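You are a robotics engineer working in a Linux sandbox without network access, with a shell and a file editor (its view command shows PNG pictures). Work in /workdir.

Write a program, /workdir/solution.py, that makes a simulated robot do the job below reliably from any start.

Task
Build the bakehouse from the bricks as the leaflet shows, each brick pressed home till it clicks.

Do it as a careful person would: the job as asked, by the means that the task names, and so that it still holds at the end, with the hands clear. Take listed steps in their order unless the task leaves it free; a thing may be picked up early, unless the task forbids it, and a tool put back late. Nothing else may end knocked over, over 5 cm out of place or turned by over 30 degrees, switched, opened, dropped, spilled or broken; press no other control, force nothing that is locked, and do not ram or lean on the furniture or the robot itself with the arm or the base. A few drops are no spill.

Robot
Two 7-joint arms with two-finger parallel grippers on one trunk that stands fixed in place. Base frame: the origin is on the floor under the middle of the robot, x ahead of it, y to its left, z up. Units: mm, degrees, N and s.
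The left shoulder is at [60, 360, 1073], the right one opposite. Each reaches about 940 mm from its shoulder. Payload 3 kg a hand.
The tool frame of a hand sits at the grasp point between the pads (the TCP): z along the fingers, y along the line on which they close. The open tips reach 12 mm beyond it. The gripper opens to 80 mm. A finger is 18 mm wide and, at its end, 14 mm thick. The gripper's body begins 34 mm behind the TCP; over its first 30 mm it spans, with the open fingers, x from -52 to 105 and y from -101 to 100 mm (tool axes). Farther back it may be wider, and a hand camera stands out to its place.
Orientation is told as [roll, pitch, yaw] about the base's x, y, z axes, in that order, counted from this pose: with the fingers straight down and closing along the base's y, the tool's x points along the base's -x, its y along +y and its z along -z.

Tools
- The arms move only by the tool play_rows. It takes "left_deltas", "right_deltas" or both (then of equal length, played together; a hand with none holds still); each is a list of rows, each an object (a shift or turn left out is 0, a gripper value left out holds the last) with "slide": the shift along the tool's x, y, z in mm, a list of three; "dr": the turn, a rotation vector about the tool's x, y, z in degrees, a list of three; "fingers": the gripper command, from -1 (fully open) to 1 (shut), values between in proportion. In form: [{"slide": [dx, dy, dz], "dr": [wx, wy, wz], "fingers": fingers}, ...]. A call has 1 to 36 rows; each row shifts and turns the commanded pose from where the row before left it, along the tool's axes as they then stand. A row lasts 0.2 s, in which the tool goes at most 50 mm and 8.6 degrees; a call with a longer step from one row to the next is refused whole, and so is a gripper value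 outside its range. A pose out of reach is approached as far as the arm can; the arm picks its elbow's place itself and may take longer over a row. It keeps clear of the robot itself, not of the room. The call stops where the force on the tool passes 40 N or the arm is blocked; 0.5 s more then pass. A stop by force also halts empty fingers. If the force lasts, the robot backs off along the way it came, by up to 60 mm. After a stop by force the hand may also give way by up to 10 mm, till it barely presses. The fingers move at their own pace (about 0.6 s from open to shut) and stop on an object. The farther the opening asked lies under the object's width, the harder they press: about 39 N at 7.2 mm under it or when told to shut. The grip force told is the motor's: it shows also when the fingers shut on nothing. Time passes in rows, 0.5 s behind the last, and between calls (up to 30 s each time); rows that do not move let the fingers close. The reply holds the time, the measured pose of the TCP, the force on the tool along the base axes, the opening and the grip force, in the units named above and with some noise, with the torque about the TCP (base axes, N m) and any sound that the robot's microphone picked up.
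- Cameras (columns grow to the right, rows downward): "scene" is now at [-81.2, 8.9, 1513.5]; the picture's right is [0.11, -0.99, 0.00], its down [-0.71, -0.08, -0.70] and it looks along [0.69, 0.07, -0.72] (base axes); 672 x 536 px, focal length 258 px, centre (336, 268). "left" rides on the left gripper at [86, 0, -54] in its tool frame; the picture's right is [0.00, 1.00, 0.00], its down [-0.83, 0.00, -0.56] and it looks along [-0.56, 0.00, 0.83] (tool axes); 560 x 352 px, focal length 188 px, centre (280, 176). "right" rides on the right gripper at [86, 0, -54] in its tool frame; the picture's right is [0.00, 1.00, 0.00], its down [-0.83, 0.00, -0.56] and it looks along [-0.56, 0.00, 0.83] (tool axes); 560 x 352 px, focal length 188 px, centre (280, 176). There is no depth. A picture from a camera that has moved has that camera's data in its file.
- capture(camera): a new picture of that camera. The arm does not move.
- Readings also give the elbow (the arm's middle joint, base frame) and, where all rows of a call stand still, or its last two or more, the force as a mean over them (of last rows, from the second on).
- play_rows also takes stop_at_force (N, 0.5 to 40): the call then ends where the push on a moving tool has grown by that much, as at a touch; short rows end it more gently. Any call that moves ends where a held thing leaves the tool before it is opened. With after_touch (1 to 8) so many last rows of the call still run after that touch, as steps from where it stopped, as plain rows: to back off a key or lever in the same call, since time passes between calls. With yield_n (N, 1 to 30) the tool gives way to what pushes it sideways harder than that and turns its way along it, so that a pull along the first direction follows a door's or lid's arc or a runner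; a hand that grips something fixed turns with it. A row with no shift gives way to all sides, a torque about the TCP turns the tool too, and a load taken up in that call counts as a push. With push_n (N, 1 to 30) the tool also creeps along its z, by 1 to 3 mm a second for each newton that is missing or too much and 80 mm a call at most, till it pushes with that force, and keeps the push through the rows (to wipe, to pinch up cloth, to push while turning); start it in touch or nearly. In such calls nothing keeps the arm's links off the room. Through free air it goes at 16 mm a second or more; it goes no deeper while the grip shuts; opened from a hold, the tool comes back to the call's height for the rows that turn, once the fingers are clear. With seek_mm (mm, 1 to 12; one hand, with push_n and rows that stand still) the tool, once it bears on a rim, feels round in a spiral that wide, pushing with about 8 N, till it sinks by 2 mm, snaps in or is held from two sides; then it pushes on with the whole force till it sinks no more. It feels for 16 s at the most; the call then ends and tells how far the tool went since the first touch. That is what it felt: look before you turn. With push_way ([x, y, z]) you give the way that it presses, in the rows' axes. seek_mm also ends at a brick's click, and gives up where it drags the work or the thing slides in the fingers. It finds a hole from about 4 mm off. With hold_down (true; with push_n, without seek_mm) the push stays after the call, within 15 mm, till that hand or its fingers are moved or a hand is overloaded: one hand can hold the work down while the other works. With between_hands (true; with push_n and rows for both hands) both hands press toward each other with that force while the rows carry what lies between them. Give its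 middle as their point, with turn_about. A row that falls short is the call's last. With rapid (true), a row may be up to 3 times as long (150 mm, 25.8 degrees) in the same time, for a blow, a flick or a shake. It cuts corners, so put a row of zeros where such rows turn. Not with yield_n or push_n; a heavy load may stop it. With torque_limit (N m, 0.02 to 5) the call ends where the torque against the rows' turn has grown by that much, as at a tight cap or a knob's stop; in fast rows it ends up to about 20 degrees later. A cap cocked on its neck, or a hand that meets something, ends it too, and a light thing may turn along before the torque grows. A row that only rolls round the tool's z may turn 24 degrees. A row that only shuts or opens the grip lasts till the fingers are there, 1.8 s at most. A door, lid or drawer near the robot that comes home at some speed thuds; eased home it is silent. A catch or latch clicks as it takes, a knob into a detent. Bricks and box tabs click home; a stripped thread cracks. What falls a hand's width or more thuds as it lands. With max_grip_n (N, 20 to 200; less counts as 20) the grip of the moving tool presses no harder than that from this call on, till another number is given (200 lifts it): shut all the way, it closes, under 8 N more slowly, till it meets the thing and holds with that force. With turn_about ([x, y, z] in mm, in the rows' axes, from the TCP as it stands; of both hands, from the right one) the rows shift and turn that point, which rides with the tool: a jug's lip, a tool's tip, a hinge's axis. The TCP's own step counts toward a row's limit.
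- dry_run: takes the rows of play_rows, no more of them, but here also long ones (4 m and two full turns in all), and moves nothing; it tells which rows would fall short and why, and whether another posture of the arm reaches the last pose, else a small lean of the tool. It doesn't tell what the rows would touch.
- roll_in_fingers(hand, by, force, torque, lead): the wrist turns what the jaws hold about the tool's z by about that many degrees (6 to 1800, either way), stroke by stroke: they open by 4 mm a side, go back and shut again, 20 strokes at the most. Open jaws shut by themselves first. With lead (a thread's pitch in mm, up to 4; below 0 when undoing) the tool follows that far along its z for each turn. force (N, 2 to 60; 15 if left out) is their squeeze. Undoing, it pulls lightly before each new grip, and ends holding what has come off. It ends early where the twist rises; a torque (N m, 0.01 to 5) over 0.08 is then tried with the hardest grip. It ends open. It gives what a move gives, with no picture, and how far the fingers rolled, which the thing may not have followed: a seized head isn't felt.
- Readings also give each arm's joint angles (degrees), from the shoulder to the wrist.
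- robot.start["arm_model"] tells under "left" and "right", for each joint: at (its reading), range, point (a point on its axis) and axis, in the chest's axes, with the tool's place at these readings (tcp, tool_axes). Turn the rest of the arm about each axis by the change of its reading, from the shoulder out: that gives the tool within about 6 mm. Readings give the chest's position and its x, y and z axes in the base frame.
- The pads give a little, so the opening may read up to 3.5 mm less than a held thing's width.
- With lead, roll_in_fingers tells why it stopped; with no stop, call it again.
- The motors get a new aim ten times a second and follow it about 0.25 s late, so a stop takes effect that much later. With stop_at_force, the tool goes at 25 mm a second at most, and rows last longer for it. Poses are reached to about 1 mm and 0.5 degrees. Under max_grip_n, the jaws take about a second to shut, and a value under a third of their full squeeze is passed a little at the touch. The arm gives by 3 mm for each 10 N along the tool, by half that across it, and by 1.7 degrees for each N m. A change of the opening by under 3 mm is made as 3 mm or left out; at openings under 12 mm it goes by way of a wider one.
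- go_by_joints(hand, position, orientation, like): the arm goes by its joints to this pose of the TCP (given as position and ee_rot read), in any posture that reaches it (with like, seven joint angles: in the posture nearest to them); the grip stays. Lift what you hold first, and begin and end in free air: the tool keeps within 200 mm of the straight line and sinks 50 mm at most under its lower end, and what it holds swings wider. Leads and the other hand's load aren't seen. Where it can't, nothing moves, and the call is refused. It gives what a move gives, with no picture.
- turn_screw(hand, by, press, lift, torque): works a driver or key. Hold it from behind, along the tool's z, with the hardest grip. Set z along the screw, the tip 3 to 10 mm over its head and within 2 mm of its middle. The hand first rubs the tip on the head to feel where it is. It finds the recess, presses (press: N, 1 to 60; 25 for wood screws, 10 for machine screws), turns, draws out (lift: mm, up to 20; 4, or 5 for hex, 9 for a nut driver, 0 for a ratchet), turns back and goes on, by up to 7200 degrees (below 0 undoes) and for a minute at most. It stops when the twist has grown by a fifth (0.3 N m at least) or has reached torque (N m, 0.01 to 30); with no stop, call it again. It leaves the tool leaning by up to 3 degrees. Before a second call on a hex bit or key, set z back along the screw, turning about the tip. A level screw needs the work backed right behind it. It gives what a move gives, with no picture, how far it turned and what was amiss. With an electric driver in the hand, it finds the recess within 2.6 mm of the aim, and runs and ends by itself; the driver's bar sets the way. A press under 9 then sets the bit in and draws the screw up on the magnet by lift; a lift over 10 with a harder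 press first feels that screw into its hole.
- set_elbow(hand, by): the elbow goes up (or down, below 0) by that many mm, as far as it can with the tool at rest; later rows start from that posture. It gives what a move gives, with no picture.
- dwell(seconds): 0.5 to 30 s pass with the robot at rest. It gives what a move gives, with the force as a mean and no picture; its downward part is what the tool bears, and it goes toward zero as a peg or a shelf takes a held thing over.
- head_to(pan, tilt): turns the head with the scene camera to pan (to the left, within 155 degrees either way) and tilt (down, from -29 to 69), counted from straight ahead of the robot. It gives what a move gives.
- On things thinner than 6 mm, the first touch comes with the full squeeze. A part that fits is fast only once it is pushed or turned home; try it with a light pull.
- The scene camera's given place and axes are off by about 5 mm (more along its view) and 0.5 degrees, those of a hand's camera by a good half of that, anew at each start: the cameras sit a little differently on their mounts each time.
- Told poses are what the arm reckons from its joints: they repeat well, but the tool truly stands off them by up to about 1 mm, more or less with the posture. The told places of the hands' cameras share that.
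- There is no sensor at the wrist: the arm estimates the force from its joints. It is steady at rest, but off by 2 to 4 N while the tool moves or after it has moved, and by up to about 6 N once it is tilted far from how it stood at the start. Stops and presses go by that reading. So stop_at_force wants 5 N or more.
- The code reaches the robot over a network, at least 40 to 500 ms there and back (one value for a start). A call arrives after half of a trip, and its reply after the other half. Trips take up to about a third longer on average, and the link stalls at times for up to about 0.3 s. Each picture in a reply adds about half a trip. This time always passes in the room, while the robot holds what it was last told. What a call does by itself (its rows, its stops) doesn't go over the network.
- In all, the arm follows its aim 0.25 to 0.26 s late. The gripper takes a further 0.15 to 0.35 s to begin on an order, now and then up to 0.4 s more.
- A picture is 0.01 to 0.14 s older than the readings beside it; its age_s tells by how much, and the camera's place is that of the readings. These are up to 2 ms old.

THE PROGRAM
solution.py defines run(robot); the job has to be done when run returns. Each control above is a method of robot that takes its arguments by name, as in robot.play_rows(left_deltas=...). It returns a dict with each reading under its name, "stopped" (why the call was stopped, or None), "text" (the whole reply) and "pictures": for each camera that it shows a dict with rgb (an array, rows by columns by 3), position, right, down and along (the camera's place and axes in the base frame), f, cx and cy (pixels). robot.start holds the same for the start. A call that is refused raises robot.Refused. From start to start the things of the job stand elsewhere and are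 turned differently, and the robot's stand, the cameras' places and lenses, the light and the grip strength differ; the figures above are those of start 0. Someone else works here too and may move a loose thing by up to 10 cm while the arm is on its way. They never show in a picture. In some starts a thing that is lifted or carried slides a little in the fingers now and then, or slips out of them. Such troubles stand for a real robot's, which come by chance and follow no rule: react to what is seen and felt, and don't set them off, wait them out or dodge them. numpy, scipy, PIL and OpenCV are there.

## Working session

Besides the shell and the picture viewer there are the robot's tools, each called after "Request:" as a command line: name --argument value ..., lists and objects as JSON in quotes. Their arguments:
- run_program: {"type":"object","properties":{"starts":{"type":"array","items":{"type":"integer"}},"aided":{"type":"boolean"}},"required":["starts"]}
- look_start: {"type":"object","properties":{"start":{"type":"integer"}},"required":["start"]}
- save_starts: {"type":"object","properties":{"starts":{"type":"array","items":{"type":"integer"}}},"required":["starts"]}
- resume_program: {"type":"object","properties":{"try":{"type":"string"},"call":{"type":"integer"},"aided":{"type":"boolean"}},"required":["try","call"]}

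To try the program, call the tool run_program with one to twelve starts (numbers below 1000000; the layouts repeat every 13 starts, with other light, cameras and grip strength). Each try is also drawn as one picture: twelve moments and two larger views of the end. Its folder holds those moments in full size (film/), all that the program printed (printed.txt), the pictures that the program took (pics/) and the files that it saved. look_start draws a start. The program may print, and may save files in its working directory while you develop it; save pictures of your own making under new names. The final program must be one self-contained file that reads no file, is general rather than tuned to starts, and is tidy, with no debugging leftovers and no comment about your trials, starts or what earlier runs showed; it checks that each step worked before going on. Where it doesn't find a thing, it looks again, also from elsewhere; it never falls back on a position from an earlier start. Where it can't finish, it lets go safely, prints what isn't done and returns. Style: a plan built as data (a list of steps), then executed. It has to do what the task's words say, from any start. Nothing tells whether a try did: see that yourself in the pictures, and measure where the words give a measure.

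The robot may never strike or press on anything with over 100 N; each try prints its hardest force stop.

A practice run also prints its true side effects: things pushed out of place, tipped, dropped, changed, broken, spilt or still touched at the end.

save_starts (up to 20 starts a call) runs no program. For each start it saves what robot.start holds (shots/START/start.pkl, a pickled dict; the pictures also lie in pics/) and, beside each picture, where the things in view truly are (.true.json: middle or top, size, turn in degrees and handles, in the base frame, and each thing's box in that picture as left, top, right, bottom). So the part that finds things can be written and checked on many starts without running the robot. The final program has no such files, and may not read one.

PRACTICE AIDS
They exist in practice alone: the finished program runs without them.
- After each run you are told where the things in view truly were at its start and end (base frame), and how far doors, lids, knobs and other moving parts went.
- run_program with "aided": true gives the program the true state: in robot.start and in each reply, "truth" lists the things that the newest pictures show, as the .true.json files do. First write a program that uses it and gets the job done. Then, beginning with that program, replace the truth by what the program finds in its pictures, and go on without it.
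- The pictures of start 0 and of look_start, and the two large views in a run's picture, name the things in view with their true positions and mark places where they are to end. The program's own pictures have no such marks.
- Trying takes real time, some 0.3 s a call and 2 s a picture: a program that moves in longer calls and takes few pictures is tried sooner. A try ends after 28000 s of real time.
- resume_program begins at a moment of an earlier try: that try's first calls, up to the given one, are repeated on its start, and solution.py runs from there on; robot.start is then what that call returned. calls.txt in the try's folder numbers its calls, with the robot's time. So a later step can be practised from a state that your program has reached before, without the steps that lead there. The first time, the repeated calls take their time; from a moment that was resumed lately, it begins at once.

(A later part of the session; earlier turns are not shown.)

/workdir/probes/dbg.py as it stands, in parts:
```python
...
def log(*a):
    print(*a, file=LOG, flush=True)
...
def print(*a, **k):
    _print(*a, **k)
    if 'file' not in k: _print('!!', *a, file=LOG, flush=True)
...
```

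```bash
cd /workdir; cat > t52.py <<'P'
import re,glob,sys,numpy as np
num=r'[-+]?\d+\.?\d*'
def arr(s): return np.array([float(x) for x in re.findall(num,s)])
d='runs/'+sys.argv[1]
L=open(d+'/log.txt').read().split('\n')
for i,l in enumerate(L):
    m=re.match(r'\s+look (v\d+) c\d+ (\w+)',l)
    if m: v,side=m.groups()
    if l.startswith('PERFORM'): print(re.sub(' +',' ',l))
    if l.startswith('  measure green') and 'None' not in l: last=arr(l)
    if l.startswith('  seat'): print('   ',v,side[0],'house',last,'load',arr(L[i-1]))
    if l.startswith('  PUSHED'): print('   ',re.sub(' +',' ',l))
P
python t52.py 044_start239 | cut -c1-190 | sed -n 1,150p
```

```text
PERFORM Carry left red slope [668.1 -5.23 -42.19] tilt 0 [600. 0. -72.19]
PERFORM Carry right grey brick [759.24 -73.34 -10.28] tilt 0 [ 765. -150. 109.72]
PERFORM Drag left green base plate [780.39 54.75 -80.82] tilt 0 [-60. -60. 0.]
PERFORM Drag right red brick [ 885.05 -116.67 -34.6 ] tilt 35 [-38.64 -10.35 0. ]
PERFORM Carry left orange plate [631.52 401.69 23.59] tilt 0 step
    v032 l house [ 7.2170e+02 -4.7900e+00  7.3952e+02  2.0000e-02  1.3000e-01 -8.0180e+01
  3.0000e-01] load [-1.19 -0.08  0.   -0.    0.   -0.5   0.46]
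    v033 l house [ 7.2164e+02 -4.5300e+00  7.3966e+02  5.0000e-02  5.0000e-02 -8.0150e+01
  3.4000e-01] load [-1.5  -0.07  0.   -0.    0.   -0.51  0.47]
     PUSHED gap 1.3 clicked False orange plate tool off home [-0.07 0.07 -1.3 0.2 -0.2 -0.04]
     PUSHED gap 0.35 clicked True bare
PERFORM Carry right grey brick [ 765.56 -151.81 19.75] tilt 0 step
    v038 r house [ 7.2241e+02 -2.5100e+00  7.3755e+02 -1.9000e-01 -3.0000e-02 -7.9960e+01
  4.2000e-01] load [ 1.43  0.03 -2.77  0.08  0.74  0.18  0.56]
    v039 r house [ 7.2256e+02 -2.3800e+00  7.3758e+02 -2.1000e-01  2.0000e-02 -7.9960e+01
  4.3000e-01] load [ 1.15 -0.01 -2.65  0.04  0.92  0.07  0.49]
     PUSHED gap -2.83 clicked True grey brick tool off home [-0.46 -0.33 2.84 0.46 -0.18 -0.02]
     PUSHED gap -0.05 clicked False bare
PERFORM Carry right grey brick [ 758.66 -249.38 -32.7 ] tilt 0 step
    v043 r house [ 7.2159e+02 -2.2900e+00  7.3795e+02 -1.8000e-01 -0.0000e+00 -7.9840e+01
  4.6000e-01] load [ 1.1   0.03 -2.86  0.16  0.72  0.    0.48]
    v044 r house [ 7.2156e+02 -2.1900e+00  7.3765e+02 -2.4000e-01  9.0000e-02 -7.9910e+01
  4.9000e-01] load [ 0.48 -0.08 -0.   -0.    0.   -0.13  0.53]
    v045 r house [ 7.2181e+02 -2.0400e+00  7.3759e+02 -2.8000e-01  3.0000e-02 -7.9880e+01
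  4.9000e-01] load [-3.54  0.01 -0.   -0.    0.   -0.09  0.79]
    v046 r house [ 7.2170e+02 -2.2300e+00  7.3785e+02 -2.6000e-01  5.0000e-02 -7.9900e+01
  4.7000e-01] load [ 0.37 -0.07 -0.   -0.    0.   -0.12  0.49]
     PUSHED gap -0.0 clicked True grey brick tool off home [ 0.12 -0.17 0. -0. -0.1 -0.39]
PERFORM Carry left white arch [613.25 222.59 -51.42] tilt 0 step
    v049 l house [ 7.2154e+02 -3.8600e+00  7.3988e+02  1.3000e-01  9.0000e-02 -7.9590e+01
  3.9000e-01] load [-0.35 -0.16  0.   -0.   -0.   -0.1   0.4 ]
    v050 l house [ 7.2170e+02 -4.0200e+00  7.3966e+02  2.0000e-02  1.3000e-01 -7.9600e+01
  3.7000e-01] load [-0.49 -0.18  0.   -0.    0.   -0.11  0.43]
     PUSHED gap 0.2 clicked True white arch tool off home [-0.62 1.03 -0.2 -0.1 -0.1 0.02]
PERFORM Carry right white brick [ 690.33 -164.56 5.54] tilt 0 step
    v053 r house [ 7.2135e+02 -2.3600e+00  7.3768e+02 -2.5000e-01  2.0000e-02 -7.9640e+01
  4.7000e-01] load [ 1.18  0.06 -2.45  0.12  1.01  0.25  0.53]
    v054 r house [ 7.2152e+02 -2.2100e+00  7.3800e+02 -1.3000e-01 -1.6000e-01 -7.9650e+01
  4.4000e-01] load [ 0.54 -0.08  0.   -0.   -0.   -0.02  0.53]
     PUSHED gap -0.4 clicked True white brick tool off home [ 0.06 -0.35 0.4 -0. -0.1 -0.13]
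PERFORM Carry left white brick [767.91 497.02 20.26] tilt 0 step
    v057 l house [ 7.2232e+02 -3.2500e+00  7.4027e+02  3.0000e-01  3.0000e-02 -7.9440e+01
  4.7000e-01] load [-0.73 -0.1   0.    0.   -0.   -0.26  0.44]
    v058 l house [ 7.2206e+02 -3.6000e+00  7.3971e+02  1.2000e-01  7.0000e-02 -7.9460e+01
  3.9000e-01] load [-0.69 -0.13  0.    0.   -0.   -0.37  0.45]
     PUSHED gap -0.2 clicked True white brick tool off home [-0.33 -0.14 0.2 -0.3 -0. 0.18]
PERFORM Carry left long brown plate [751.83 284.32 14.97] tilt 0 step
    v061 l house [ 7.2227e+02 -3.8500e+00  7.3982e+02  2.6000e-01  3.0000e-02 -7.9540e+01
  3.8000e-01] load [ 0.57 -0.12  0.    0.   -0.    0.42  0.41]
    v062 l house [ 7.2224e+02 -3.8400e+00  7.3983e+02  7.0000e-02  1.5000e-01 -7.9510e+01
  3.7000e-01] load [ 0.24 -0.11  0.    0.    0.    0.44  0.46]
     PUSHED gap 0.0 clicked True long brown plate tool off home [-0.67 -0.15 -0. -0.2 -0.4 0.06]
PERFORM Carry right red brick [ 847. -125.94 -34.28] tilt 15 step
    v065 r house [ 7.2183e+02 -4.2900e+00  7.3727e+02  3.1000e-01 -6.7000e-01 -7.9790e+01
  5.1000e-01] load [ 0.41 -0.02 -3.34 -0.1   0.86 -0.65  0.51]
    v066 r house [ 7.2122e+02 -4.5500e+00  7.3716e+02  1.3000e-01 -4.7000e-01 -7.9700e+01
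  5.4000e-01] load [ 0.04  0.   -2.92 -0.01  0.92 -0.64  0.49]
     PUSHED gap 1.28 clicked False red brick tool off home [ 0.19 0.53 -1.27 0.15 -0.08 -0.18]
     PUSHED gap 0.15 clicked True bare
PERFORM Carry right red slope [600.2 -1.61 -72.08] tilt 0 step
    v071 r house [ 7.2184e+02 -2.6900e+00  7.3745e+02 -4.4000e-01 -1.4000e-01 -7.9740e+01
  5.8000e-01] load [ 0.28  0.04 -3.36 -0.01  0.13 -0.07  0.56]
    v072 r house [ 7.2195e+02 -2.4500e+00  7.3707e+02 -4.5000e-01 -2.2000e-01 -7.9820e+01
  5.3000e-01] load [ 0.21  0.04 -3.36 -0.05  0.23 -0.12  0.69]
     PUSHED gap -3.24 clicked True red slope tool off home [ 0.1 -0.06 3.24 0.15 0.03 0.11]
     PUSHED gap 0.15 clicked False bare
PERFORM Carry right red slope [ 628.69 -180.69 -156.19] tilt 0 step
    v076 r house [ 7.2182e+02 -3.7000e+00  7.3972e+02 -1.9000e-01  5.3000e-01 -7.9900e+01
  7.1000e-01] load [-1.58 -0.03 -2.98  0.11  0.02  0.04  0.64]
    v077 r house [ 7.2209e+02 -3.8000e+00  7.4011e+02 -1.9000e-01  6.4000e-01 -7.9870e+01
  6.9000e-01] load [-0.89 -0.02 -3.01 -0.03  0.7   0.06  0.62]
     PUSHED gap 1.03 clicked False red slope tool off home [ 0.7 -0.02 -1.02 0.17 0.1 -0.12]
     PUSHED gap 4.05 clicked False bare
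     PUSHED gap 4.25 clicked False bare
    v082 r house [ 7.2161e+02 -3.7100e+00  7.3995e+02 -1.3000e-01  5.7000e-01 -7.9870e+01
  7.2000e-01] load [ 0.26  0.09  0.   -0.   -0.   -0.27  0.8 ]
    v083 r house [ 7.2170e+02 -3.7300e+00  7.4006e+02 -2.7000e-01  6.7000e-01 -7.9740e+01
  7.0000e-01] load [ 0.51  0.02 -2.38 -0.05  2.6  -0.23  0.79]
    v084 r house [ 7.2181e+02 -3.9500e+00  7.4024e+02  5.0000e-02  6.6000e-01 -7.9870e+01
  7.0000e-01] load [ 0.95 -0.06 -3.08 -0.02  0.8   0.08  0.6 ]
     PUSHED gap 1.03 clicked False red slope tool off home [ 0.34 -0.37 -1.03 0.08 -0.1 0.12]
     PUSHED gap 3.95 clicked False bare
     PUSHED gap 4.25 clicked False bare
    v089 r house [ 7.2187e+02 -3.5100e+00  7.4037e+02  5.0000e-02  9.9000e-01 -7.9710e+01
  6.9000e-01] load [ 0.24 -0.21 -0.    0.   -0.    0.02  0.79]
    v090 r house [ 7.2234e+02 -3.7300e+00  7.4051e+02  8.0000e-02  5.3000e-01 -7.9830e+01
  6.9000e-01] load [-0.53 -0.11 -0.   -0.    0.   -0.35  0.8 ]
     PUSHED gap 4.05 clicked False red slope tool off home [ 0.43 0.07 -4.05 -0.1 -0.1 -0.08]
    v091 r house [ 7.2268e+02 -4.0200e+00  7.3973e+02 -1.9000e-01  6.4000e-01 -7.9630e+01
  7.2000e-01] load [-1.87 -0.12 -0.    0.   -0.   -0.25  0.82]
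    v092 r house [ 7.2295e+02 -4.1300e+00  7.4002e+02 -4.0000e-02  5.1000e-01 -7.9650e+01
  6.9000e-01] load [-1.49 -0.1  -0.   -0.    0.   -0.24  0.83]
     PUSHED gap 3.95 clicked False red slope tool off home [ 0.99 0.37 -3.95 -0.1 -0.2 0.09]
    v093 r house [ 7.2303e+02 -5.1900e+00  7.3992e+02 -1.7000e-01  5.9000e-01 -7.9500e+01
  7.1000e-01] load [-2.1  -0.07 -0.    0.   -0.   -0.45  0.75]
    v094 r house [ 7.2309e+02 -5.3400e+00  7.3982e+02 -2.8000e-01  6.2000e-01 -7.9600e+01
  6.8000e-01] load [-1.45 -0.03 -0.    0.    0.   -0.38  0.82]
     PUSHED gap 3.95 clicked False red slope tool off home [ 0.37 -0.02 -3.95 0. -0.1 0.08]
    v095 r house [ 7.2334e+02 -5.4000e+00  7.3955e+02 -3.5000e-01  3.7000e-01 -7.9350e+01
  7.0000e-01] load [-2.35 -0.01 -0.    0.    0.   -0.51  0.77]
    v096 r house [ 7.2340e+02 -5.5100e+00  7.4009e+02  9.0000e-02  5.2000e-01 -7.9360e+01
  6.9000e-01] load [-1.7  -0.02 -0.   -0.   -0.   -0.44  0.79]
     PUSHED gap 4.15 clicked False red slope tool off home [ 0.63 0.24 -4.15 -0. 0. -0.12]
PERFORM Carry right red slope [ 627.26 -183.85 -125.83] tilt 0 step
    v120 r house [ 7.2360e+02 -6.6500e+00  7.3911e+02 -4.2000e-01  2.1000e-01 -7.8650e+01
  6.6000e-01] load [-1.86 -0.02  0.   -0.    0.   -0.78  0.78]
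    v121 r house [ 7.2359e+02 -6.1400e+00  7.3955e+02 -9.0000e-02  4.0000e-01 -7.8600e+01
  6.6000e-01] load [-1.5  -0.12 -2.81 -0.06  1.04 -0.56  0.61]
     PUSHED gap 1.34 clicked False red slope tool off home [ 0.17 -0.79 -1.34 0.04 0.06 0.26]
     PUSHED gap 4.25 clicked False bare
     PUSHED gap 4.15 clicked False bare
    v126 r house [ 7.2333e+02 -6.0900e+00  7.3972e+02 -2.0000e-01  7.5000e-01 -7.8440e+01
  6.9000e-01] load [ 0.17  0.06  0.    0.   -0.   -0.03  0.8 ]
    v127 r house [ 7.2377e+02 -6.3100e+00  7.4052e+02  5.0000e-02  6.7000e-01 -7.8620e+01
  7.0000e-01] load [ 0.76  0.02 -2.26 -0.    1.39 -0.19  0.8 ]
     PUSHED gap 1.41 clicked False red slope tool off home [ 0.18 0.89 -1.41 0.21 0.1 -0.23]
     PUSHED gap 5.15 clicked False bare
     PUSHED gap 4.25 clicked False bare
    v132 r house [ 7.2337e+02 -6.5000e+00  7.3973e+02 -1.9000e-01  3.5000e-01 -7.8690e+01
  6.8000e-01] load [-0.73  0.02  0.   -0.    0.   -0.18  0.79]
    v133 r house [ 7.2332e+02 -6.1300e+00  7.3908e+02 -3.6000e-01  3.0000e-01 -7.8550e+01
  6.5000e-01] load [-0.99 -0.01  0.   -0.    0.   -0.17  0.8 ]
     PUSHED gap 3.95 clicked False red slope tool off home [ 0.33 0.05 -3.95 -0.1 0. 0.02]
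    v134 r house [ 7.2423e+02 -7.7800e+00  7.4010e+02 -1.5000e-01  6.2000e-01 -7.8070e+01
  6.9000e-01] load [-2.16  0.01  0.    0.   -0.   -0.11  0.77]
    v135 r house [ 7.2434e+02 -7.9100e+00  7.4045e+02  2.1000e-01  7.6000e-01 -7.8030e+01
  6.9000e-01] load [-2.12  0.04  0.    0.   -0.   -0.47  0.8 ]
     PUSHED gap 4.05 clicked False red slope tool off home [-0.41 0.06 -4.05 -0. -0.1 0.23]
    v136 r house [ 7.2429e+02 -8.1300e+00  7.3983e+02 -2.1000e-01  6.0000e-01 -7.7750e+01
  6.9000e-01] load [-2.21  0.01  0.   -0.    0.   -0.17  0.75]
    v137 r house [ 7.2450e+02 -8.3700e+00  7.4068e+02  1.7000e-01  7.6000e-01 -7.7760e+01
  6.8000e-01] load [-2.26 -0.04  0.    0.   -0.   -0.31  0.85]
     PUSHED gap 4.15 clicked False red slope tool off home [ 0.13 0. -4.15 -0.1 0.1 -0.06]
    v138 r house [ 7.2519e+02 -8.7800e+00  7.3937e+02 -3.4000e-01  1.8000e-01 -7.7440e+01
  6.8000e-01] load [-2.5  -0.03  0.    0.   -0.   -0.14  0.77]
    v139 r house [ 7.2535e+02 -8.4300e+00  7.3986e+02  7.0000e-02  5.4000e-01 -7.7400e+01
  6.7000e-01] load [-2.16 -0.03  0.    0.   -0.   -0.24  0.85]
     PUSHED gap 3.95 clicked False red slope tool off home [ 0.29 0.22 -3.95 0.1 0.1 -0.06]
PERFORM Carry right red slope [ 629.64 -184.54 -95.8 ] tilt 0 step
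    v163 r house [ 7.2601e+02 -8.1700e+00  7.3899e+02 -2.4000e-01  1.5000e-01 -7.7410e+01
  6.7000e-01] load [-1.53 -0.05 -2.83  0.1  -0.26  0.23  0.57]
    v164 r house [ 7.2610e+02 -8.0600e+00  7.3945e+02 -2.8000e-01  4.1000e-01 -7.7400e+01
  6.8000e-01] load [-0.93  0.01 -2.66  0.08  0.67  0.02  0.59]
     PUSHED gap 1.07 clicked False red slope tool off home [-0.26 0.21 -1.07 -0.12 0.13 -0.02]
     PUSHED gap 0.35 clicked False bare
     PUSHED gap 0.15 clicked False bare
     PUSHED gap 0.55 clicked True bare
PERFORM Carry right black brick [ 645.45 -292.03 -8. ] tilt 0 step
    v171 r house [ 7.2523e+02 -8.1300e+00  7.3844e+02 -1.8000e-01  4.9000e-01 -7.7390e+01
  6.4000e-01] load [ 2.7   0.12 -3.36 -0.21  0.78 -0.17  0.5 ]
```

```bash
cd /workdir; grep -E "look v0([0-2][0-9])|measure|mount|TOUCH" runs/044_start239/log.txt | sed -n 1,52p | sed -E 's/ J \[.*\]//; s/ +/ /g' | cut -c1-150; cat dev.py | head -40; cat t18.py
```

```text
 measure green base plate [778.45 55.18 735.53 0. 0. 99.19] 0.32
 measure green base plate [774.89 61.17 742.7 0. 0. 99.15] 0.27
 look v000 c7 left at [691. 444.4 914.6] -172 t 17.6 cpu 4
 look v001 c9 left at [690.5 274.5 914.8] 172 t 21.5 cpu 5
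 look v002 c11 left at [693.3 104.3 915.6] 158 t 25.7 cpu 6
 look v003 c13 left at [745.1 66.1 844.2] 157 t 30.1 cpu 8
 measure green base plate [780.45 51.63 740.89 -0.35 0.72 -80.76] 0.57
 look v004 c16 left at [787.4 47.7 819.4] 152 t 35.3 cpu 9
 measure green base plate [780.5 51.71 739.38 -0.13 -0.28 -80.65] 0.47
 look v005 c18 left at [743.3 38.3 842. ] -158 t 40.2 cpu 11
 measure green base plate [782.43 53.69 739.31 0.39 0.04 -80.79] 0.62
 look v006 c20 left at [783.7 61.9 819.8] -113 t 44.6 cpu 12
 measure green base plate [782.59 56.19 739.1 -0.12 -0.05 -80.75] 0.33
 look v007 c22 left at [769.9 56.5 819.7] -23 t 50.6 cpu 14
 measure green base plate [778.46 58.09 738.89 0.15 0.01 -80.77] 0.34
 look v008 c24 left at [776.2 43.3 819.2] 72 t 55.6 cpu 14
 measure green base plate [776.59 53.77 739.11 -0.17 0.15 -80.75] 0.47
 mount [-2.17 2.06 0.92 -0.01 -0.09 -0.01] target [779.55 55.02 739.52 0. 0. -80.77] discord 0.65 6
 TOUCH left green base plate 739.8 seen 739.52
 mount [-2.17 2.28 0.69 0.03 -0.09 -0.01] target [779.52 55.02 739.79 0. 0. -80.77] discord 0.66 6
 look v009 c30 right at [ 690.7 -443.9 914.2] 172 t 74.0 cpu 16
 look v010 c32 right at [ 690.1 -275.1 914.3] -172 t 77.7 cpu 17
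 look v011 c34 right at [ 692.5 -104. 913.4] -158 t 81.5 cpu 17
 look v012 c36 right at [ 653.4 -178. 839. ] -163 t 85.8 cpu 19
 measure white brick [ 692.56 -168.62 747.13 -0.31 -0.33 5.46] 0.13
 look v013 c38 right at [ 700. -162. 816.4] -158 t 88.8 cpu 19
 measure white brick [ 694.53 -167.38 743.33 -0.72 0.9 5.66] 0.28
 look v014 c40 right at [ 656.5 -148. 837.9] 152 t 92.7 cpu 20
 measure white brick [ 689.26 -169.69 748.2 0.03 0.04 5.41] 0.16
 look v015 c42 right at [ 693.8 -176.2 815.8] 107 t 96.2 cpu 20
 measure white brick [ 686.89 -170.59 743.82 0.24 0.58 5.89] 0.26
 look v016 c44 right at [ 708.9 -131.9 838.1] 62 t 99.8 cpu 20
 measure white brick [ 685.24 -164.39 748.2 0.29 -0.64 5.45] 0.13
 look v017 c46 right at [ 681.3 -169.8 816.7] 17 t 103.4 cpu 21
 measure white brick [ 683.19 -162.53 744.83 0.47 -0.19 5.98] 0.31
 look v018 c48 right at [ 689.1 -157.1 815.8] -78 t 108.1 cpu 21
 measure white brick [ 692.69 -160.18 743.52 -1.01 0.13 5.32] 0.26
 mount [-3.72 2.02 6.2 0.21 -0.16 -0.09] target [ 689.5 -165.09 740.34 0. 0. 5.64] discord 1.39 7
 TOUCH right white brick 739.3 seen 740.34
 mount [-3.75 1.52 7.2 0.12 -0.16 -0.09] target [ 689.56 -165.1 739.31 0. 0. 5.63] discord 1.42 7
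 look v019 c54 left at [742.5 66.9 939.6] 157 t 133.6 cpu 30
 measure green base plate [780.35 54.39 740.72 -0.19 0.23 -80.81] 0.6
 look v020 c56 left at [666.5 -2.8 810.4] -42 t 142.3 cpu 31
 look v021 c61 left at [665.1 -1.5 788.9] -42 t 151.4 cpu 33
 look v022 c63 left at [598.2 5. 784.1] -72 t 154.4 cpu 33
 look v023 c70 right at [763.7 -77.9 810. ] 81 t 171.0 cpu 34
 look v024 c75 right at [759. -73.3 792.5] 79 t 179.3 cpu 35
 look v025 c77 right at [ 765.1 -151.6 790.4] 109 t 182.4 cpu 35
 look v026 c84 left at [780.6 54.2 817.1] -65 t 200.6 cpu 38
 measure green base plate [780.39 54.75 739.73 0.19 -0.08 -80.82] 0.33
 measure green base plate [780.38 54.75 739.73 0.15 -0.05 -80.82] 0.33
 look v027 c92 left at [686.7 14.2 940.4] 151 t 221.3 cpu 40
import glob,pickle,json,time,sys
exec(''.join(open(f).read() for f in sorted(glob.glob('/workdir/src/[a-y]_*.py'))))
np.set_printoptions(precision=2,suppress=True,linewidth=170)
TN={'green base plate':BASE,'orange two-by-two building plate':ORANGE,'grey two-by-two brick':GREY,'white two-by-six arch brick':ARCH,'white two-by-two brick':WHITE,'brown two-by-eight building plate':BEAM,'red two-by-two brick':RED,'red two-by-three sloped brick':ROOF,'black two-by-two brick':BLACK,'brown two-by-two brick':BROWN,'white round brick':ROUND,'yellow two-by-two sloped brick':YELLOW}
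def truth(s):
    d={}
    for c in ['scene','left','right']:
        for t in json.load(open(f'/workdir/shots/{s}/pics/000_{c}.true.json'))['things']: d[(t['name'],tuple(t['centre']))]=t
    return [t for t in d.values() if t['name'] in TN]
FC=np.array([(0,0,0),(150,80,120),(0,180,0),(200,200,200),(0,0,255),(0,160,255)],np.uint8)
def overlay(view,parts=(),sc=1,fam=False,col=(0,255,255)):
    im=FC[view.family] if fam else view.rgb[...,::-1].astype(np.uint8).copy()
    im=cv2.resize(im,None,fx=sc,fy=sc,interpolation=cv2.INTER_NEAREST if fam else cv2.INTER_CUBIC)
    for c in cv2.findContours(view.hand.astype(np.uint8),cv2.RETR_LIST,cv2.CHAIN_APPROX_SIMPLE)[0]: cv2.polylines(im,[((c+.5)*sc).astype(np.int32)],True,(255,200,0),1)
    for kind,at in parts:
        eye=carry(inv(at),view.eye)
        for P,n,sh in kind.faces:
            if sh in (6,7,8,9,11): continue
            for p in P[(eye-P[:,0])@n>0]: cv2.polylines(im,[np.round((view.project(carry(at,p))*sc-.5)*16).astype(np.int32)],True,col,1,cv2.LINE_AA,4)
    return np.ascontiguousarray(im[::-1,::-1])
def tile(ims,cols,name='/workdir/pics/a.png'):
    h=max(i.shape[0] for i in ims);w=max(i.shape[1] for i in ims)
    ims=[np.pad(i,((0,h-i.shape[0]),(0,w-i.shape[1]),(0,0))) for i in ims]
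    while len(ims)%cols: ims.append(ims[0]*0)
    cv2.imwrite(name,np.vstack([np.hstack(ims[i:i+cols]) for i in range(0,len(ims),cols)]))
def loadv(run,n):
    d=pickle.load(open(glob.glob(f'/workdir/runs/{run:03d}_*/v{n:03d}.pkl')[0],'rb'))
    return View(d['pic'],d['mount'],d['width']),d
def crop(view,im,at,kind,sc,m=15):
    px=view.project(carry(at,kind.box));lo=np.clip(px.min(0)-m,0,None).astype(int);hi=np.minimum(px.max(0)+m,view.size).astype(int)
    return np.ascontiguousarray(im[::-1,::-1][lo[1]*sc:hi[1]*sc,lo[0]*sc:hi[0]*sc][::-1,::-1])
from dev import *
def lv(s,n,run=24):
    d=pickle.load(open(f'/workdir/runs/{run:03d}_start{s}/v{n:03d}.pkl','rb'))
    return View(d['pic'],d['mount'],d['width']),d
if __name__=='__main__':
    ims=[]
    for a in sys.argv[1:]:
        s,n=map(int,a.split(':')[-2:]); v,d=lv(s,n,int(a.split(':')[0]) if a.count(':')==2 else 24)
        im=np.ascontiguousarray(v.rgb[::-1,::-1,::-1].astype(np.uint8)); cv2.putText(im,a,(5,15),0,.5,(0,255,255),1); ims.append(im)
    tile(ims,3 if len(ims)>4 else 2)
```

```bash
cd /workdir; sed -n 122,456p src/b_vision.py
```

```text
                 (b > -0.45 * a, REDDISH)]
        return np.select(*zip(*rules), WARM)

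    @staticmethod
    def chroma(logs):
        return logs[..., 0] - logs[..., 1] - 0.09, logs[..., 2] - logs[..., 1] - 0.13

    def against_table(self, patch):
        """The picture's logarithmic colours, counted from the brightness of the table round a patch."""
        ground = grown(patch, 12) & ~grown(patch, 5) & (self.family == TABLE)
        return self.logs - (np.median(self.logs[ground].mean(1)) if ground.any() else 4.75)

    def colour_of(self, patch):
        """The name of a patch's colour. Glare pales it, but hardly changes the strength of the hue."""
        cores = (~grown(~patch, 2), ~grown(~patch, 1), patch)
        logs = self.against_table(patch)[next(core for core in cores if core.sum() >= min(12, patch.sum()))]
        a, b = self.chroma(logs)
        saturation = np.hypot(a, b)
        strength = saturation * np.exp(logs.mean(1))
        if np.median(saturation) < 0.145 or np.median(strength) < 0.08:
            return "neutral"
        vivid = saturation >= np.median(saturation)
        hue = np.degrees(np.median(np.arctan2(-b[vivid], a[vivid])))
        if abs(hue) > 105:
            return "green"
        if np.percentile(strength, 85) < 0.44:
            return "brown"
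        return "red" if hue < 20 else "orange" if hue < 67 else "yellow"

    def neutral_brick(self, patch, at):
        """Tells white from grey from black by the brick's top, which is lit as the table is."""
        top = self.cover([carry(at, corners((-15, 15), (-15, 15), (BRICK,)))]) & ~grown(~patch, 1)
        light = np.percentile(self.against_table(patch)[top if top.any() else patch].mean(1), 60)
        return WHITE if light > 0.52 - norm(at[:3, 3] - self.eye) / 3000 else GREY if light > -0.15 else BLACK

    def hole_contrast(self, kind, at):
        """How much darker the picture is where a part has the hollows of its studs than round them."""
        def brightness(radius):
            pixels = self.project(carry(at, kind.holes[:, None] + radius * CIRCLE))
            return cv2.remap(self.logs.max(-1), np.float32(pixels - 0.5), None, cv2.INTER_LINEAR).mean(1)

        return np.median(brightness(3.8) - brightness(1.2))

    def from_above(self, image, z, origin, shape, step):
        """An image laid out on the level z: columns run along x, rows along y."""
        grid = np.array([[step, 0, origin[0]], [0, step, origin[1]], [0, 0, z], [0, 0, 1]])
        lens = np.array([[self.focal, 0, self.centre[0] - 0.5], [0, self.focal, self.centre[1] - 0.5], [0, 0, 1]])
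        to_pixels = lens @ self.from_base[:3] @ grid
        laid = cv2.warpPerspective(image.astype(np.float32), to_pixels, shape,
                                   flags=cv2.INTER_LINEAR | cv2.WARP_INVERSE_MAP)
        columns, rows = np.meshgrid(np.arange(shape[0]), np.arange(shape[1]))
        return laid * (to_pixels[2, 0] * columns + to_pixels[2, 1] * rows + to_pixels[2, 2] > 1)


def match_outline(view, kind, patch, hidden, guess, radius, yaw_range):
    """The place and yaw near a guessed pose at which a part's outline best covers a patch."""
    evidence = np.where(patch, 1, np.where(hidden, 0, np.where(view.family == TABLE, -1, -0.3)))
    z, middle = guess[2, 3] + kind.height / 2, guess[:2, 3]
    step = np.clip(norm(kind.half) / 25, 1, 2)
    count = 0 if kind.form == "round" else int(yaw_range / np.clip(250 / norm(kind.half), 3, 8)) + 1
    centred = shifted(guess, -guess[:3, 3])
    turns = [flat(0, 0, 0, yaw) @ centred for yaw in np.linspace(-yaw_range, yaw_range, 2 * count + 1) * bool(count)]
    outlines = []
    for turn in turns:
        rays = carry(turn, kind.shell) + guess[:3, 3] - view.eye
        outlines.append(hull(view.eye + rays * (z - view.eye[2]) / np.minimum(rays[:, 2:], -1)) - middle)
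    inner = int(min(np.abs(np.concatenate(outlines)).max(), 200) / step) + 2
    reach = int(radius / step) + 1
    laid = view.from_above(evidence, z, middle - (inner + reach) * step, (2 * (inner + reach) + 1,) * 2, step)
    best = (-np.inf, guess)
    for turn, outline in zip(turns, outlines):
        stamp = np.zeros((2 * inner + 1,) * 2, np.uint8)
        cv2.fillConvexPoly(stamp, np.round((outline / step + inner) * 8).astype(np.int32), 1, shift=3)
        scores = cv2.matchTemplate(laid, stamp.astype(np.float32), cv2.TM_CCORR)
        top = scores.max()
        if top > best[0]:
            rows, columns = np.nonzero(scores >= top - 0.002 * abs(top))
            place = middle + (np.array([columns.mean(), rows.mean()]) - reach) * step
            best = (top, shifted(turn, (*place, guess[2, 3])))
    return best[1]


def rim_between(patch, ground):
    """Points along the border between two sets of pixels."""
    rim = [pixels_of(border) + half
           for border, half in (((patch[:, 1:] & ground[:, :-1]) | (patch[:, :-1] & ground[:, 1:]), (0.5, 0)),
                                ((patch[1:] & ground[:-1]) | (patch[:-1] & ground[1:]), (0, 0.5))) if border.any()]
    rim = np.concatenate(rim + [np.zeros((0, 2))])
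    return rim[::len(rim) // 250 + 1]


def fit_rims(kind, rims, guess, leeway):
    """Refines a part's pose until its outline runs along the rims, each given with its view."""
    spread = np.diag(leeway)[np.flatnonzero(leeway)]

    def placed(values):
        change = values @ spread
        return guess @ pose(change[:3], change[3:])

    def outside(view, rim, shell):
        pixels = view.project(shell)
        outline = pixels[cv2.convexHull(np.float32(pixels), returnPoints=False)[:, 0]]
        normals = (np.roll(outline, -1, 0) - outline)[:, ::-1] * (1, -1)
        normals /= norm(normals, axis=1, keepdims=True) + 1e-9
        return (rim @ normals.T - (outline * normals).sum(1)).max(1)

    def errors(values):
        shell = carry(placed(values), kind.shell)
        return np.concatenate([np.arcsinh(outside(view, rim, shell) - 0.7) for view, rim in rims] + [2 * values])

    return placed(least_squares(errors, np.zeros(len(spread)), loss="soft_l1", x_scale=0.1, max_nfev=20, ftol=1e-4).x)


def fit_rim(view, kind, patch, hidden, guess, leeway):
    """Fits a part's outline to the border between a patch and the table."""
    rim = rim_between(patch, (view.family == TABLE) & ~hidden & ~patch)
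    return fit_rims(kind, [(view, rim)], guess, leeway) if len(rim) >= 20 else guess


def draw(canvas, solid, placed, focal, centre, first_shade):
    """Paints a solid's shade numbers; placed is its pose in the camera frame."""
    def paint(polygons, shade):
        seen = carry(placed, polygons)
        seen = seen[seen[..., 2].min(1) > 10]
        if len(seen):
            pixels = (seen[..., :2] / seen[..., 2:] * focal + centre) * FINE - 0.5
            cv2.fillPoly(canvas, list(np.round(pixels * 16).astype(np.int32)), int(first_shade + shade), shift=4)

    eye = inv(placed)[:3, 3]
    for polygons, normal, shade in solid.faces:
        facing = (eye - polygons[:, 0]) @ normal > 0
        if facing.any():
            paint(polygons[facing], shade)
    sight = eye - solid.holes
    slip = sight[:, :2] * HOLE_DEPTH / (np.abs(sight[:, 2:]) + HOLE_DEPTH)
    shows = (norm(slip, axis=1) < 1.9 * HOLE_RADIUS) & (sight[:, 2] > 0)
    if shows.any():
        slip = slip[shows]
        angles = (np.arctan2(slip[:, 1:], slip[:, :1])
                  + np.arccos(norm(slip, axis=1, keepdims=True) / 2 / HOLE_RADIUS) * np.linspace(-1, 1, 7))
        arc = np.stack([np.cos(angles), np.sin(angles)], -1) * HOLE_RADIUS
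        floor = np.concatenate([arc, slip[:, None] - arc[:, 1:-1]], 1)
        paint(solid.holes[shows][:, None] + np.pad(floor, ((0, 0), (0, 0), (0, 1))), HOLE_FLOOR)


Fit = namedtuple("Fit", "pose information misfit")


def fit_looks(view, group, guess, leeway, scales, hidden, behind=(), prior=None):
    """Refines the pose of a rigid group of parts until its drawing matches the picture.

    group lists (kind, pose in the group), behind lists (solid, pose in the base frame) in drawing
    order. leeway gives the spread of the six pose values about the prior (0 holds one fixed).
    The faces' colours are fitted too, and only local contrast counts, so shadows and glare do not.
    """
    leeway = np.array(leeway, float)
    free = np.flatnonzero(leeway)
    prior = guess if prior is None else prior
    points = np.concatenate([carry(at, kind.box) for kind, at in group])
    pixels = view.project(carry(guess, points))
    low = np.clip(pixels.min(0) - 12, 0, view.size - 24).astype(int)
    high = np.clip(pixels.max(0) + 12, low + 24, view.size).astype(int)
    window = np.s_[low[1]:high[1], low[0]:high[0]]
    size = tuple(int(n) for n in high - low)
    usable = ~hidden[window]
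    eye = carry(inv(guess), view.eye)
    group = sorted(group, key=lambda part: (round(part[1][2, 3]), -norm(part[1][:3, 3] - eye)))
    backdrop = np.zeros((size[1] * FINE, size[0] * FINE), np.uint8)
    for i, (solid, at) in enumerate(behind):
        draw(backdrop, solid, view.from_base @ at, view.focal, view.centre - low, 1 + i * SHADES)
    own = 1 + len(behind) * SHADES
    mm_per_pixel = norm(eye - points.mean(0)) / view.focal
    nudges = 0.6 * mm_per_pixel * np.r_[np.ones(3), np.full(3, 57.3 / norm(points, axis=1).mean())]

    def drawing(at):
        canvas = backdrop.copy()
        for i, (kind, local) in enumerate(group):
            draw(canvas, kind, view.from_base @ at @ local, view.focal, view.centre - low, own + i * SHADES)
        return canvas

    def shrunk(image):
        return cv2.resize(image, size, interpolation=cv2.INTER_AREA).astype(np.float32)

    result = Fit(guess, None, 1.0)
    for scale in scales:
        soft = np.hypot(scale, 0.6)
        canvas = drawing(result.pose)
        seen = blur(view.rgb[window], scale)
        near = cv2.dilate(shrunk(cv2.compare(canvas, own, cv2.CMP_GE)), disc(2 * scale + 2)) > 0
        near &= usable
        if near.sum() < 40:
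            return Fit(guess, None, 1.0)
        shades = np.flatnonzero(cv2.calcHist([canvas], [0], None, [256], [0, 256]))
        shares = np.stack([blur(shrunk(cv2.compare(canvas, int(s), cv2.CMP_EQ)), soft)[near] / 255 for s in shades], 1)
        kernel = (int(6 * soft + 2) | 1,) * 2
        weight = near.astype(np.float32)[..., None]

        def local_mean(image):
            def spread(values):
                return cv2.blur(cv2.blur(values, kernel), kernel).reshape(values.shape)
            return spread(image * weight) / (spread(weight) + 1e-4)

        for _ in range(2):
            weighted = shares * weight[near]
            means = weighted.T @ seen[near] / (weighted.sum(0)[:, None] + 1e-6)
            colours = np.linalg.solve(weighted.T @ shares + 0.3 * np.eye(len(shades)),
                                      weighted.T @ seen[near] + 0.3 * means)
            model = np.zeros_like(seen)
            model[near] = shares @ colours
            seen_detail, model_detail = seen - local_mean(seen), model - local_mean(model)
            gain = np.clip((local_mean(seen_detail * model_detail) + 10) / (local_mean(model_detail ** 2) + 10), 0, 3)
            residual = seen_detail - gain * model_detail
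            error = local_mean((residual ** 2).sum(-1, keepdims=True))
            weight = near[..., None] / (1 + error / (3 * np.median(error[near]) + 4))
        palette = np.zeros((256, 1, 3), np.uint8)
        palette[shades, 0] = np.clip(0.8 * colours + 20, 0, 255)
        slopes = []
        for i in free:
            nudge = np.eye(6)[i] * nudges[i] * soft
            ahead, back = (shrunk(cv2.applyColorMap(drawing(result.pose @ pose(d[:3], d[3:])), palette))
                           for d in (nudge, -nudge))
            change = blur(ahead - back, soft) / (0.8 * 2 * nudge[i])
            slopes.append((gain * (change - local_mean(change)))[near].ravel())
        slopes, weights, errors = np.array(slopes, float), np.repeat(weight[near], 3), residual[near].ravel()
        weights = weights / (np.average(errors ** 2, weights=weights) * 12 * np.pi * soft ** 2 + 1e-6)
        information = np.zeros((6, 6))
        information[np.ix_(free, free)] = (slopes * weights) @ slopes.T
        stiffness = leeway[free] ** -2
        step = np.zeros(6)
        step[free] = np.linalg.solve(information[np.ix_(free, free)] + np.diag(stiffness),
                                     slopes @ (weights * errors) - stiffness * six(inv(prior) @ result.pose)[free])
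        misfit = np.sqrt((errors ** 2).sum() / ((seen_detail[near] ** 2).sum() + 1e-6))
        result = Fit(result.pose @ pose(step[:3], step[3:]), information, misfit)
    return result


Sighting = namedtuple("Sighting", "kind pose score distance patch cut")


def patches_of(mask):
    mask = cv2.morphologyEx(np.uint8(mask), cv2.MORPH_CLOSE, disc(1))
    contours = cv2.findContours(np.uint8(opened(mask, 2)), cv2.RETR_EXTERNAL, cv2.CHAIN_APPROX_SIMPLE)[0]
    return [cv2.drawContours(np.zeros_like(mask), [contour], 0, 1, -1) > 0 for contour in contours]


def readings_of(view, patch, table, hidden):
    """The parts that would explain a patch, the best first."""
    outline = hull(view.on_plane(hull(pixels_of(patch)), table + 10))
    middle = flat(*(outline.max(0) + outline.min(0)) / 2, table)
    distance = norm(middle[:3, 3] - view.eye)
    if (not 120 < cv2.contourArea(outline) < 32000 or np.ptp(outline, axis=0).max() > 300
            or distance > 2.2 * (view.eye[2] - table)):
        return []
    colour = view.colour_of(patch)
    cut = grown(patch, 3)[hidden].any()
    readings = [Sighting(UNKNOWN, middle, 0.65, distance, patch, cut)]
    for kind in KINDS:
        if kind.colour == colour and kind not in (GREY, BLACK):
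            at = match_outline(view, kind, patch, hidden, middle, 14, kind.period / 2)
            at = fit_rim(view, kind, patch, hidden, at, ON_TABLE)
            drawn = view.parts_cover([(kind, at)])
            shown = drawn & (patch | ~hidden & (view.family == TABLE))
            whole = shown.sum() / (cv2.contourArea(hull(view.project(carry(at, kind.shell)))) + 1)
            score = (shown & patch).sum() / (shown | patch).sum() * min(1, whole + 0.12)
            kind = view.neutral_brick(patch, at) if kind is WHITE else kind
            readings.append(Sighting(kind, at, score, distance, patch, cut))
    return sorted(readings, key=lambda reading: -reading.score)


def sight_parts(view, table, hidden):
    """What lies on the table in one picture; a patch that no part fits is an unknown thing."""
    sightings = []
    for patch in patches_of((view.family != TABLE) & ~hidden):
        found = readings_of(view, patch, table, hidden)[:1]
        if found and found[0].score < 0.78:
            pieces = [piece for family in range(GREENISH, WARM + 1)
                      for piece in patches_of(patch & (view.family == family))]
            split = [s for piece in pieces if len(pieces) > 1 for s in readings_of(view, piece, table, hidden)[:1]]
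            if any(s.score > found[0].score + 0.1 for s in split):
                found = split
        sightings += [s for s in found if not s.cut or s.score > 0.78 and s.kind is not ROUND]
    return sightings


def examine(view, kind, patch, guess, hidden):
    """Fits a sighted part closely. Which way a slope falls is told by its looks."""
    fits, group = [], [(kind, np.eye(4))]
    for turn in range(0, 360, {ROOF: 180, YELLOW: 90}.get(kind, 360)):
        rough = match_outline(view, kind, patch, hidden, guess @ flat(0, 0, 0, turn), 14, 25)
        rough = fit_looks(view, group, rough, (10, 10, 0, 0, 0, 10), (2.5, 1.8, 1.3), hidden).pose
        fits.append(fit_looks(view, group, rough, ON_TABLE, (0.9, 0.8, 0.7), hidden))
    return min(fits, key=lambda fit: fit.misfit + 0.03 * abs(fit.pose[2, 3] - guess[2, 3])
               - min(view.hole_contrast(kind, fit.pose), 0.4))


def measure(view, group, guess, hidden, leeway, radius=15, yaw_range=9):
    """Fits the first part of a group, with the rest on it, within a radius of a guessed pose.
    Returns None for a poor fit; one that glare spoils still counts if the outline agrees."""
    kind, scales = group[0][0], (1.2, 0.8, 0.7)
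    stuff = view.family == GREENISH if kind is BASE else view.family != TABLE
    rough = guess
    if radius:
        near = view.parts_cover([(kind, guess)])
        patches = [patch for patch in patches_of(stuff & ~hidden) if (patch & near).sum() > 0.15 * patch.sum()]
        if not patches:
            return None
        patch = np.any(patches, 0) & stuff
        outside = hidden | (view.family != TABLE) & ~patch
        rough = match_outline(view, kind, patch, outside, guess, radius, yaw_range)
        rough = fit_rim(view, kind, patch, outside, rough, np.multiply(leeway, (1, 1, 1, 0, 0, 1)))
        scales = (2.2, 1.6) + scales
    for _ in range(4):
        fit = fit_looks(view, group, rough, leeway, scales, hidden, prior=level(rough, guess[2, 3]))
        if norm(six(inv(rough) @ fit.pose)) < 1:
            break
        rough, scales = fit.pose, scales[-3:]
    drawn = view.parts_cover([(kind, fit.pose)])
    shown = ~hidden & ~view.parts_cover([(other, fit.pose @ at) for other, at in group[1:]], 2)
    wrong = ~grown(~drawn, 2) & (view.family == TABLE) | grown(drawn, 8) & ~grown(drawn, 4) & stuff
    return fit if fit.misfit < (0.88 if (wrong & shown).sum() < 0.02 * (drawn & shown).sum() else 0.45) else None


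def gauge_table(view):
    """The table's height, from how large the base plate looks; None unless all of it is in view."""
    for patch in sorted(patches_of((view.family == GREENISH) & ~view.blind), key=np.sum)[-1:]:
        middle, sides, yaw = cv2.minAreaRect(hull(view.on_plane(hull(pixels_of(patch)), view.eye[2] - 300)))
        if 1.3 < max(sides) / min(sides) < 2 and not grown(patch, 3)[view.blind].any():
            scale = np.sqrt(4 * np.prod(BASE.half) / np.prod(sides))
            place = view.eye + scale * 1.04 * (np.r_[middle, view.eye[2] - 300] - view.eye) - (0, 0, PLATE)
            guess = flat(*place, yaw + 90 * (sides[0] < sides[1]))
            fit = measure(view, [(BASE, np.eye(4))], guess, view.blind, (30, 30, 30, 0, 0, 10))
            return fit and fit.pose[2, 3]
    return None
```

```bash
cd /workdir; cat > t53.py <<'P'
import re,glob,sys,numpy as np
np.set_printoptions(precision=2,suppress=True)
num=r'[-+]?\d+\.?\d*'
def arr(s): return np.array([float(x) for x in re.findall(num,s)])
for d in sorted(sum([glob.glob(f'runs/{r}_start*') for r in sys.argv[1:]],[])):
    try: L=open(d+'/log.txt').read().split('\n')
    except: continue
    H=740;ld=None
    for i,l in enumerate(L):
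        m=re.match(r'\s+look (v\d+) c\d+ (\w+)',l)
        if m: v,side=m.groups()
        if l.startswith('MAP'): H=float(l.split()[1])
        if l.startswith('  measure green') and 'None' not in l: last=arr(l)
        if l.startswith('  seat'): ld=arr(L[i-1]); hz=last[2]-H
        if l.startswith('  PUSHED') and 'bare' not in l and ld is not None and ld[2]<-2:
            print(d[5:],v,side[0],'houseZ %.1f'%hz,'load',ld,re.sub(' +',' ',l.split('tool')[0]))
P
python t53.py 036 038 044
```

```text
036_start212 v045 r houseZ -0.5 load [ 0.05 -0.07 -2.91  0.24 -0.13 -0.03  0.45]  PUSHED gap -0.51 clicked True grey brick 
036_start212 v141 r houseZ 0.7 load [ 0.65 -0.04 -3.5   0.18 -2.39 -0.04  0.46]  PUSHED gap -0.8 clicked True brown brick 
036_start218 v078 r houseZ -1.0 load [-0.02 -0.06 -2.28 -0.02  0.84 -0.31  0.32]  PUSHED gap 0.93 clicked True black brick 
036_start218 v087 r houseZ -0.9 load [ 1.84 -0.04 -2.42 -0.   -0.    0.    0.56]  PUSHED gap -2.22 clicked True white round brick 
036_start220 v094 l houseZ -1.1 load [-0.32 -0.02 -2.75 -0.1   0.03 -0.16  0.53]  PUSHED gap -2.86 clicked True black brick 
036_start221 v037 r houseZ -0.3 load [ 0.2  -0.03 -2.41  0.   -0.38 -0.05  0.53]  PUSHED gap -0.31 clicked True grey brick 
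038_start225 v048 r houseZ -0.8 load [-0.08 -0.03 -5.27  0.14  0.37  0.01  0.5 ]  PUSHED gap -1.57 clicked True grey brick 
038_start225 v116 r houseZ -0.7 load [-0.3  -0.11 -2.48 -0.06  0.67  0.11  0.68]  PUSHED gap -2.28 clicked True black brick 
038_start225 v121 r houseZ -0.8 load [-0.27  0.1  -2.14  0.11 -0.28  0.04  0.5 ]  PUSHED gap -2.02 clicked True brown brick 
038_start225 v131 r houseZ -1.5 load [ 4.38 -0.05 -3.61  0.   -0.    0.    0.66]  PUSHED gap 2.39 clicked False white round brick 
038_start228 v072 r houseZ 0.3 load [-0.29  0.02 -2.25  0.02  0.11 -0.04  0.56]  PUSHED gap 0.04 clicked True white brick 
038_start228 v088 r houseZ 0.6 load [ 0.56 -0.07 -3.81  0.02  0.72 -0.1   0.55]  PUSHED gap 0.15 clicked True red slope 
038_start230 v061 l houseZ 0.7 load [-0.07 -0.19 -3.52  0.04  0.93  0.52  0.42]  PUSHED gap 1.08 clicked True white brick 
038_start233 v067 r houseZ -1.2 load [ 0.43  0.19 -4.14  0.02  1.01 -0.07  0.39]  PUSHED gap -2.43 clicked True red brick 
044_start236 v087 l houseZ -0.3 load [-0.48 -0.18 -2.64  0.01  1.23 -0.04  0.43]  PUSHED gap -0.13 clicked True brown brick 
044_start236 v096 r houseZ 0.2 load [ 0.03  0.02 -4.12 -0.09 -1.64  0.06  0.5 ]  PUSHED gap -0.71 clicked True yellow slope 
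044_start238 v050 r houseZ -0.1 load [ 0.16 -0.31 -4.61  0.13 -0.23 -0.13  0.49]  PUSHED gap -0.51 clicked True grey brick 
044_start239 v039 r houseZ -2.0 load [ 1.15 -0.01 -2.65  0.04  0.92  0.07  0.49]  PUSHED gap -2.83 clicked True grey brick 
044_start239 v066 r houseZ -2.4 load [ 0.04  0.   -2.92 -0.01  0.92 -0.64  0.49]  PUSHED gap 1.28 clicked False red brick 
044_start239 v072 r houseZ -2.5 load [ 0.21  0.04 -3.36 -0.05  0.23 -0.12  0.69]  PUSHED gap -3.24 clicked True red slope 
044_start239 v077 r houseZ 0.6 load [-0.89 -0.02 -3.01 -0.03  0.7   0.06  0.62]  PUSHED gap 1.03 clicked False red slope 
044_start239 v084 r houseZ 0.7 load [ 0.95 -0.06 -3.08 -0.02  0.8   0.08  0.6 ]  PUSHED gap 1.03 clicked False red slope 
044_start239 v121 r houseZ 0.0 load [-1.5  -0.12 -2.81 -0.06  1.04 -0.56  0.61]  PUSHED gap 1.34 clicked False red slope 
044_start239 v127 r houseZ 1.0 load [ 0.76  0.02 -2.26 -0.    1.39 -0.19  0.8 ]  PUSHED gap 1.41 clicked False red slope 
044_start239 v164 r houseZ -0.1 load [-0.93  0.01 -2.66  0.08  0.67  0.02  0.59]  PUSHED gap 1.07 clicked False red slope 
044_start239 v172 r houseZ 0.5 load [ 2.81  0.14 -3.45 -0.07  0.57 -0.06  0.58]  PUSHED gap 0.29 clicked False black brick 
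044_start239 v178 r houseZ 0.6 load [ 0.76 -0.   -3.54 -0.32  0.32  0.27  0.58]  PUSHED gap 0.31 clicked False black brick 
044_start239 v184 r houseZ 0.3 load [-0.56  0.08 -3.43 -0.21 -0.16  0.45  0.58]  PUSHED gap 0.32 clicked False black brick 
044_start241 v043 r houseZ -0.1 load [ 0.36  0.03 -4.83 -0.04  0.54  0.05  0.47]  PUSHED gap -0.72 clicked True grey brick 
044_start241 v075 r houseZ -0.0 load [-1.87 -0.04 -2.23  0.12  0.76  0.16  0.38]  PUSHED gap 4.34 clicked False black brick 
044_start241 v078 r houseZ 0.2 load [-1.44 -0.04 -2.46  0.05  0.74 -0.06  0.32]  PUSHED gap 0.22 clicked True black brick 
044_start244 v077 l houseZ -0.3 load [-1.43  0.03 -6.33 -0.11 -3.47  0.28  0.49]  PUSHED gap -0.66 clicked True red slope 
```

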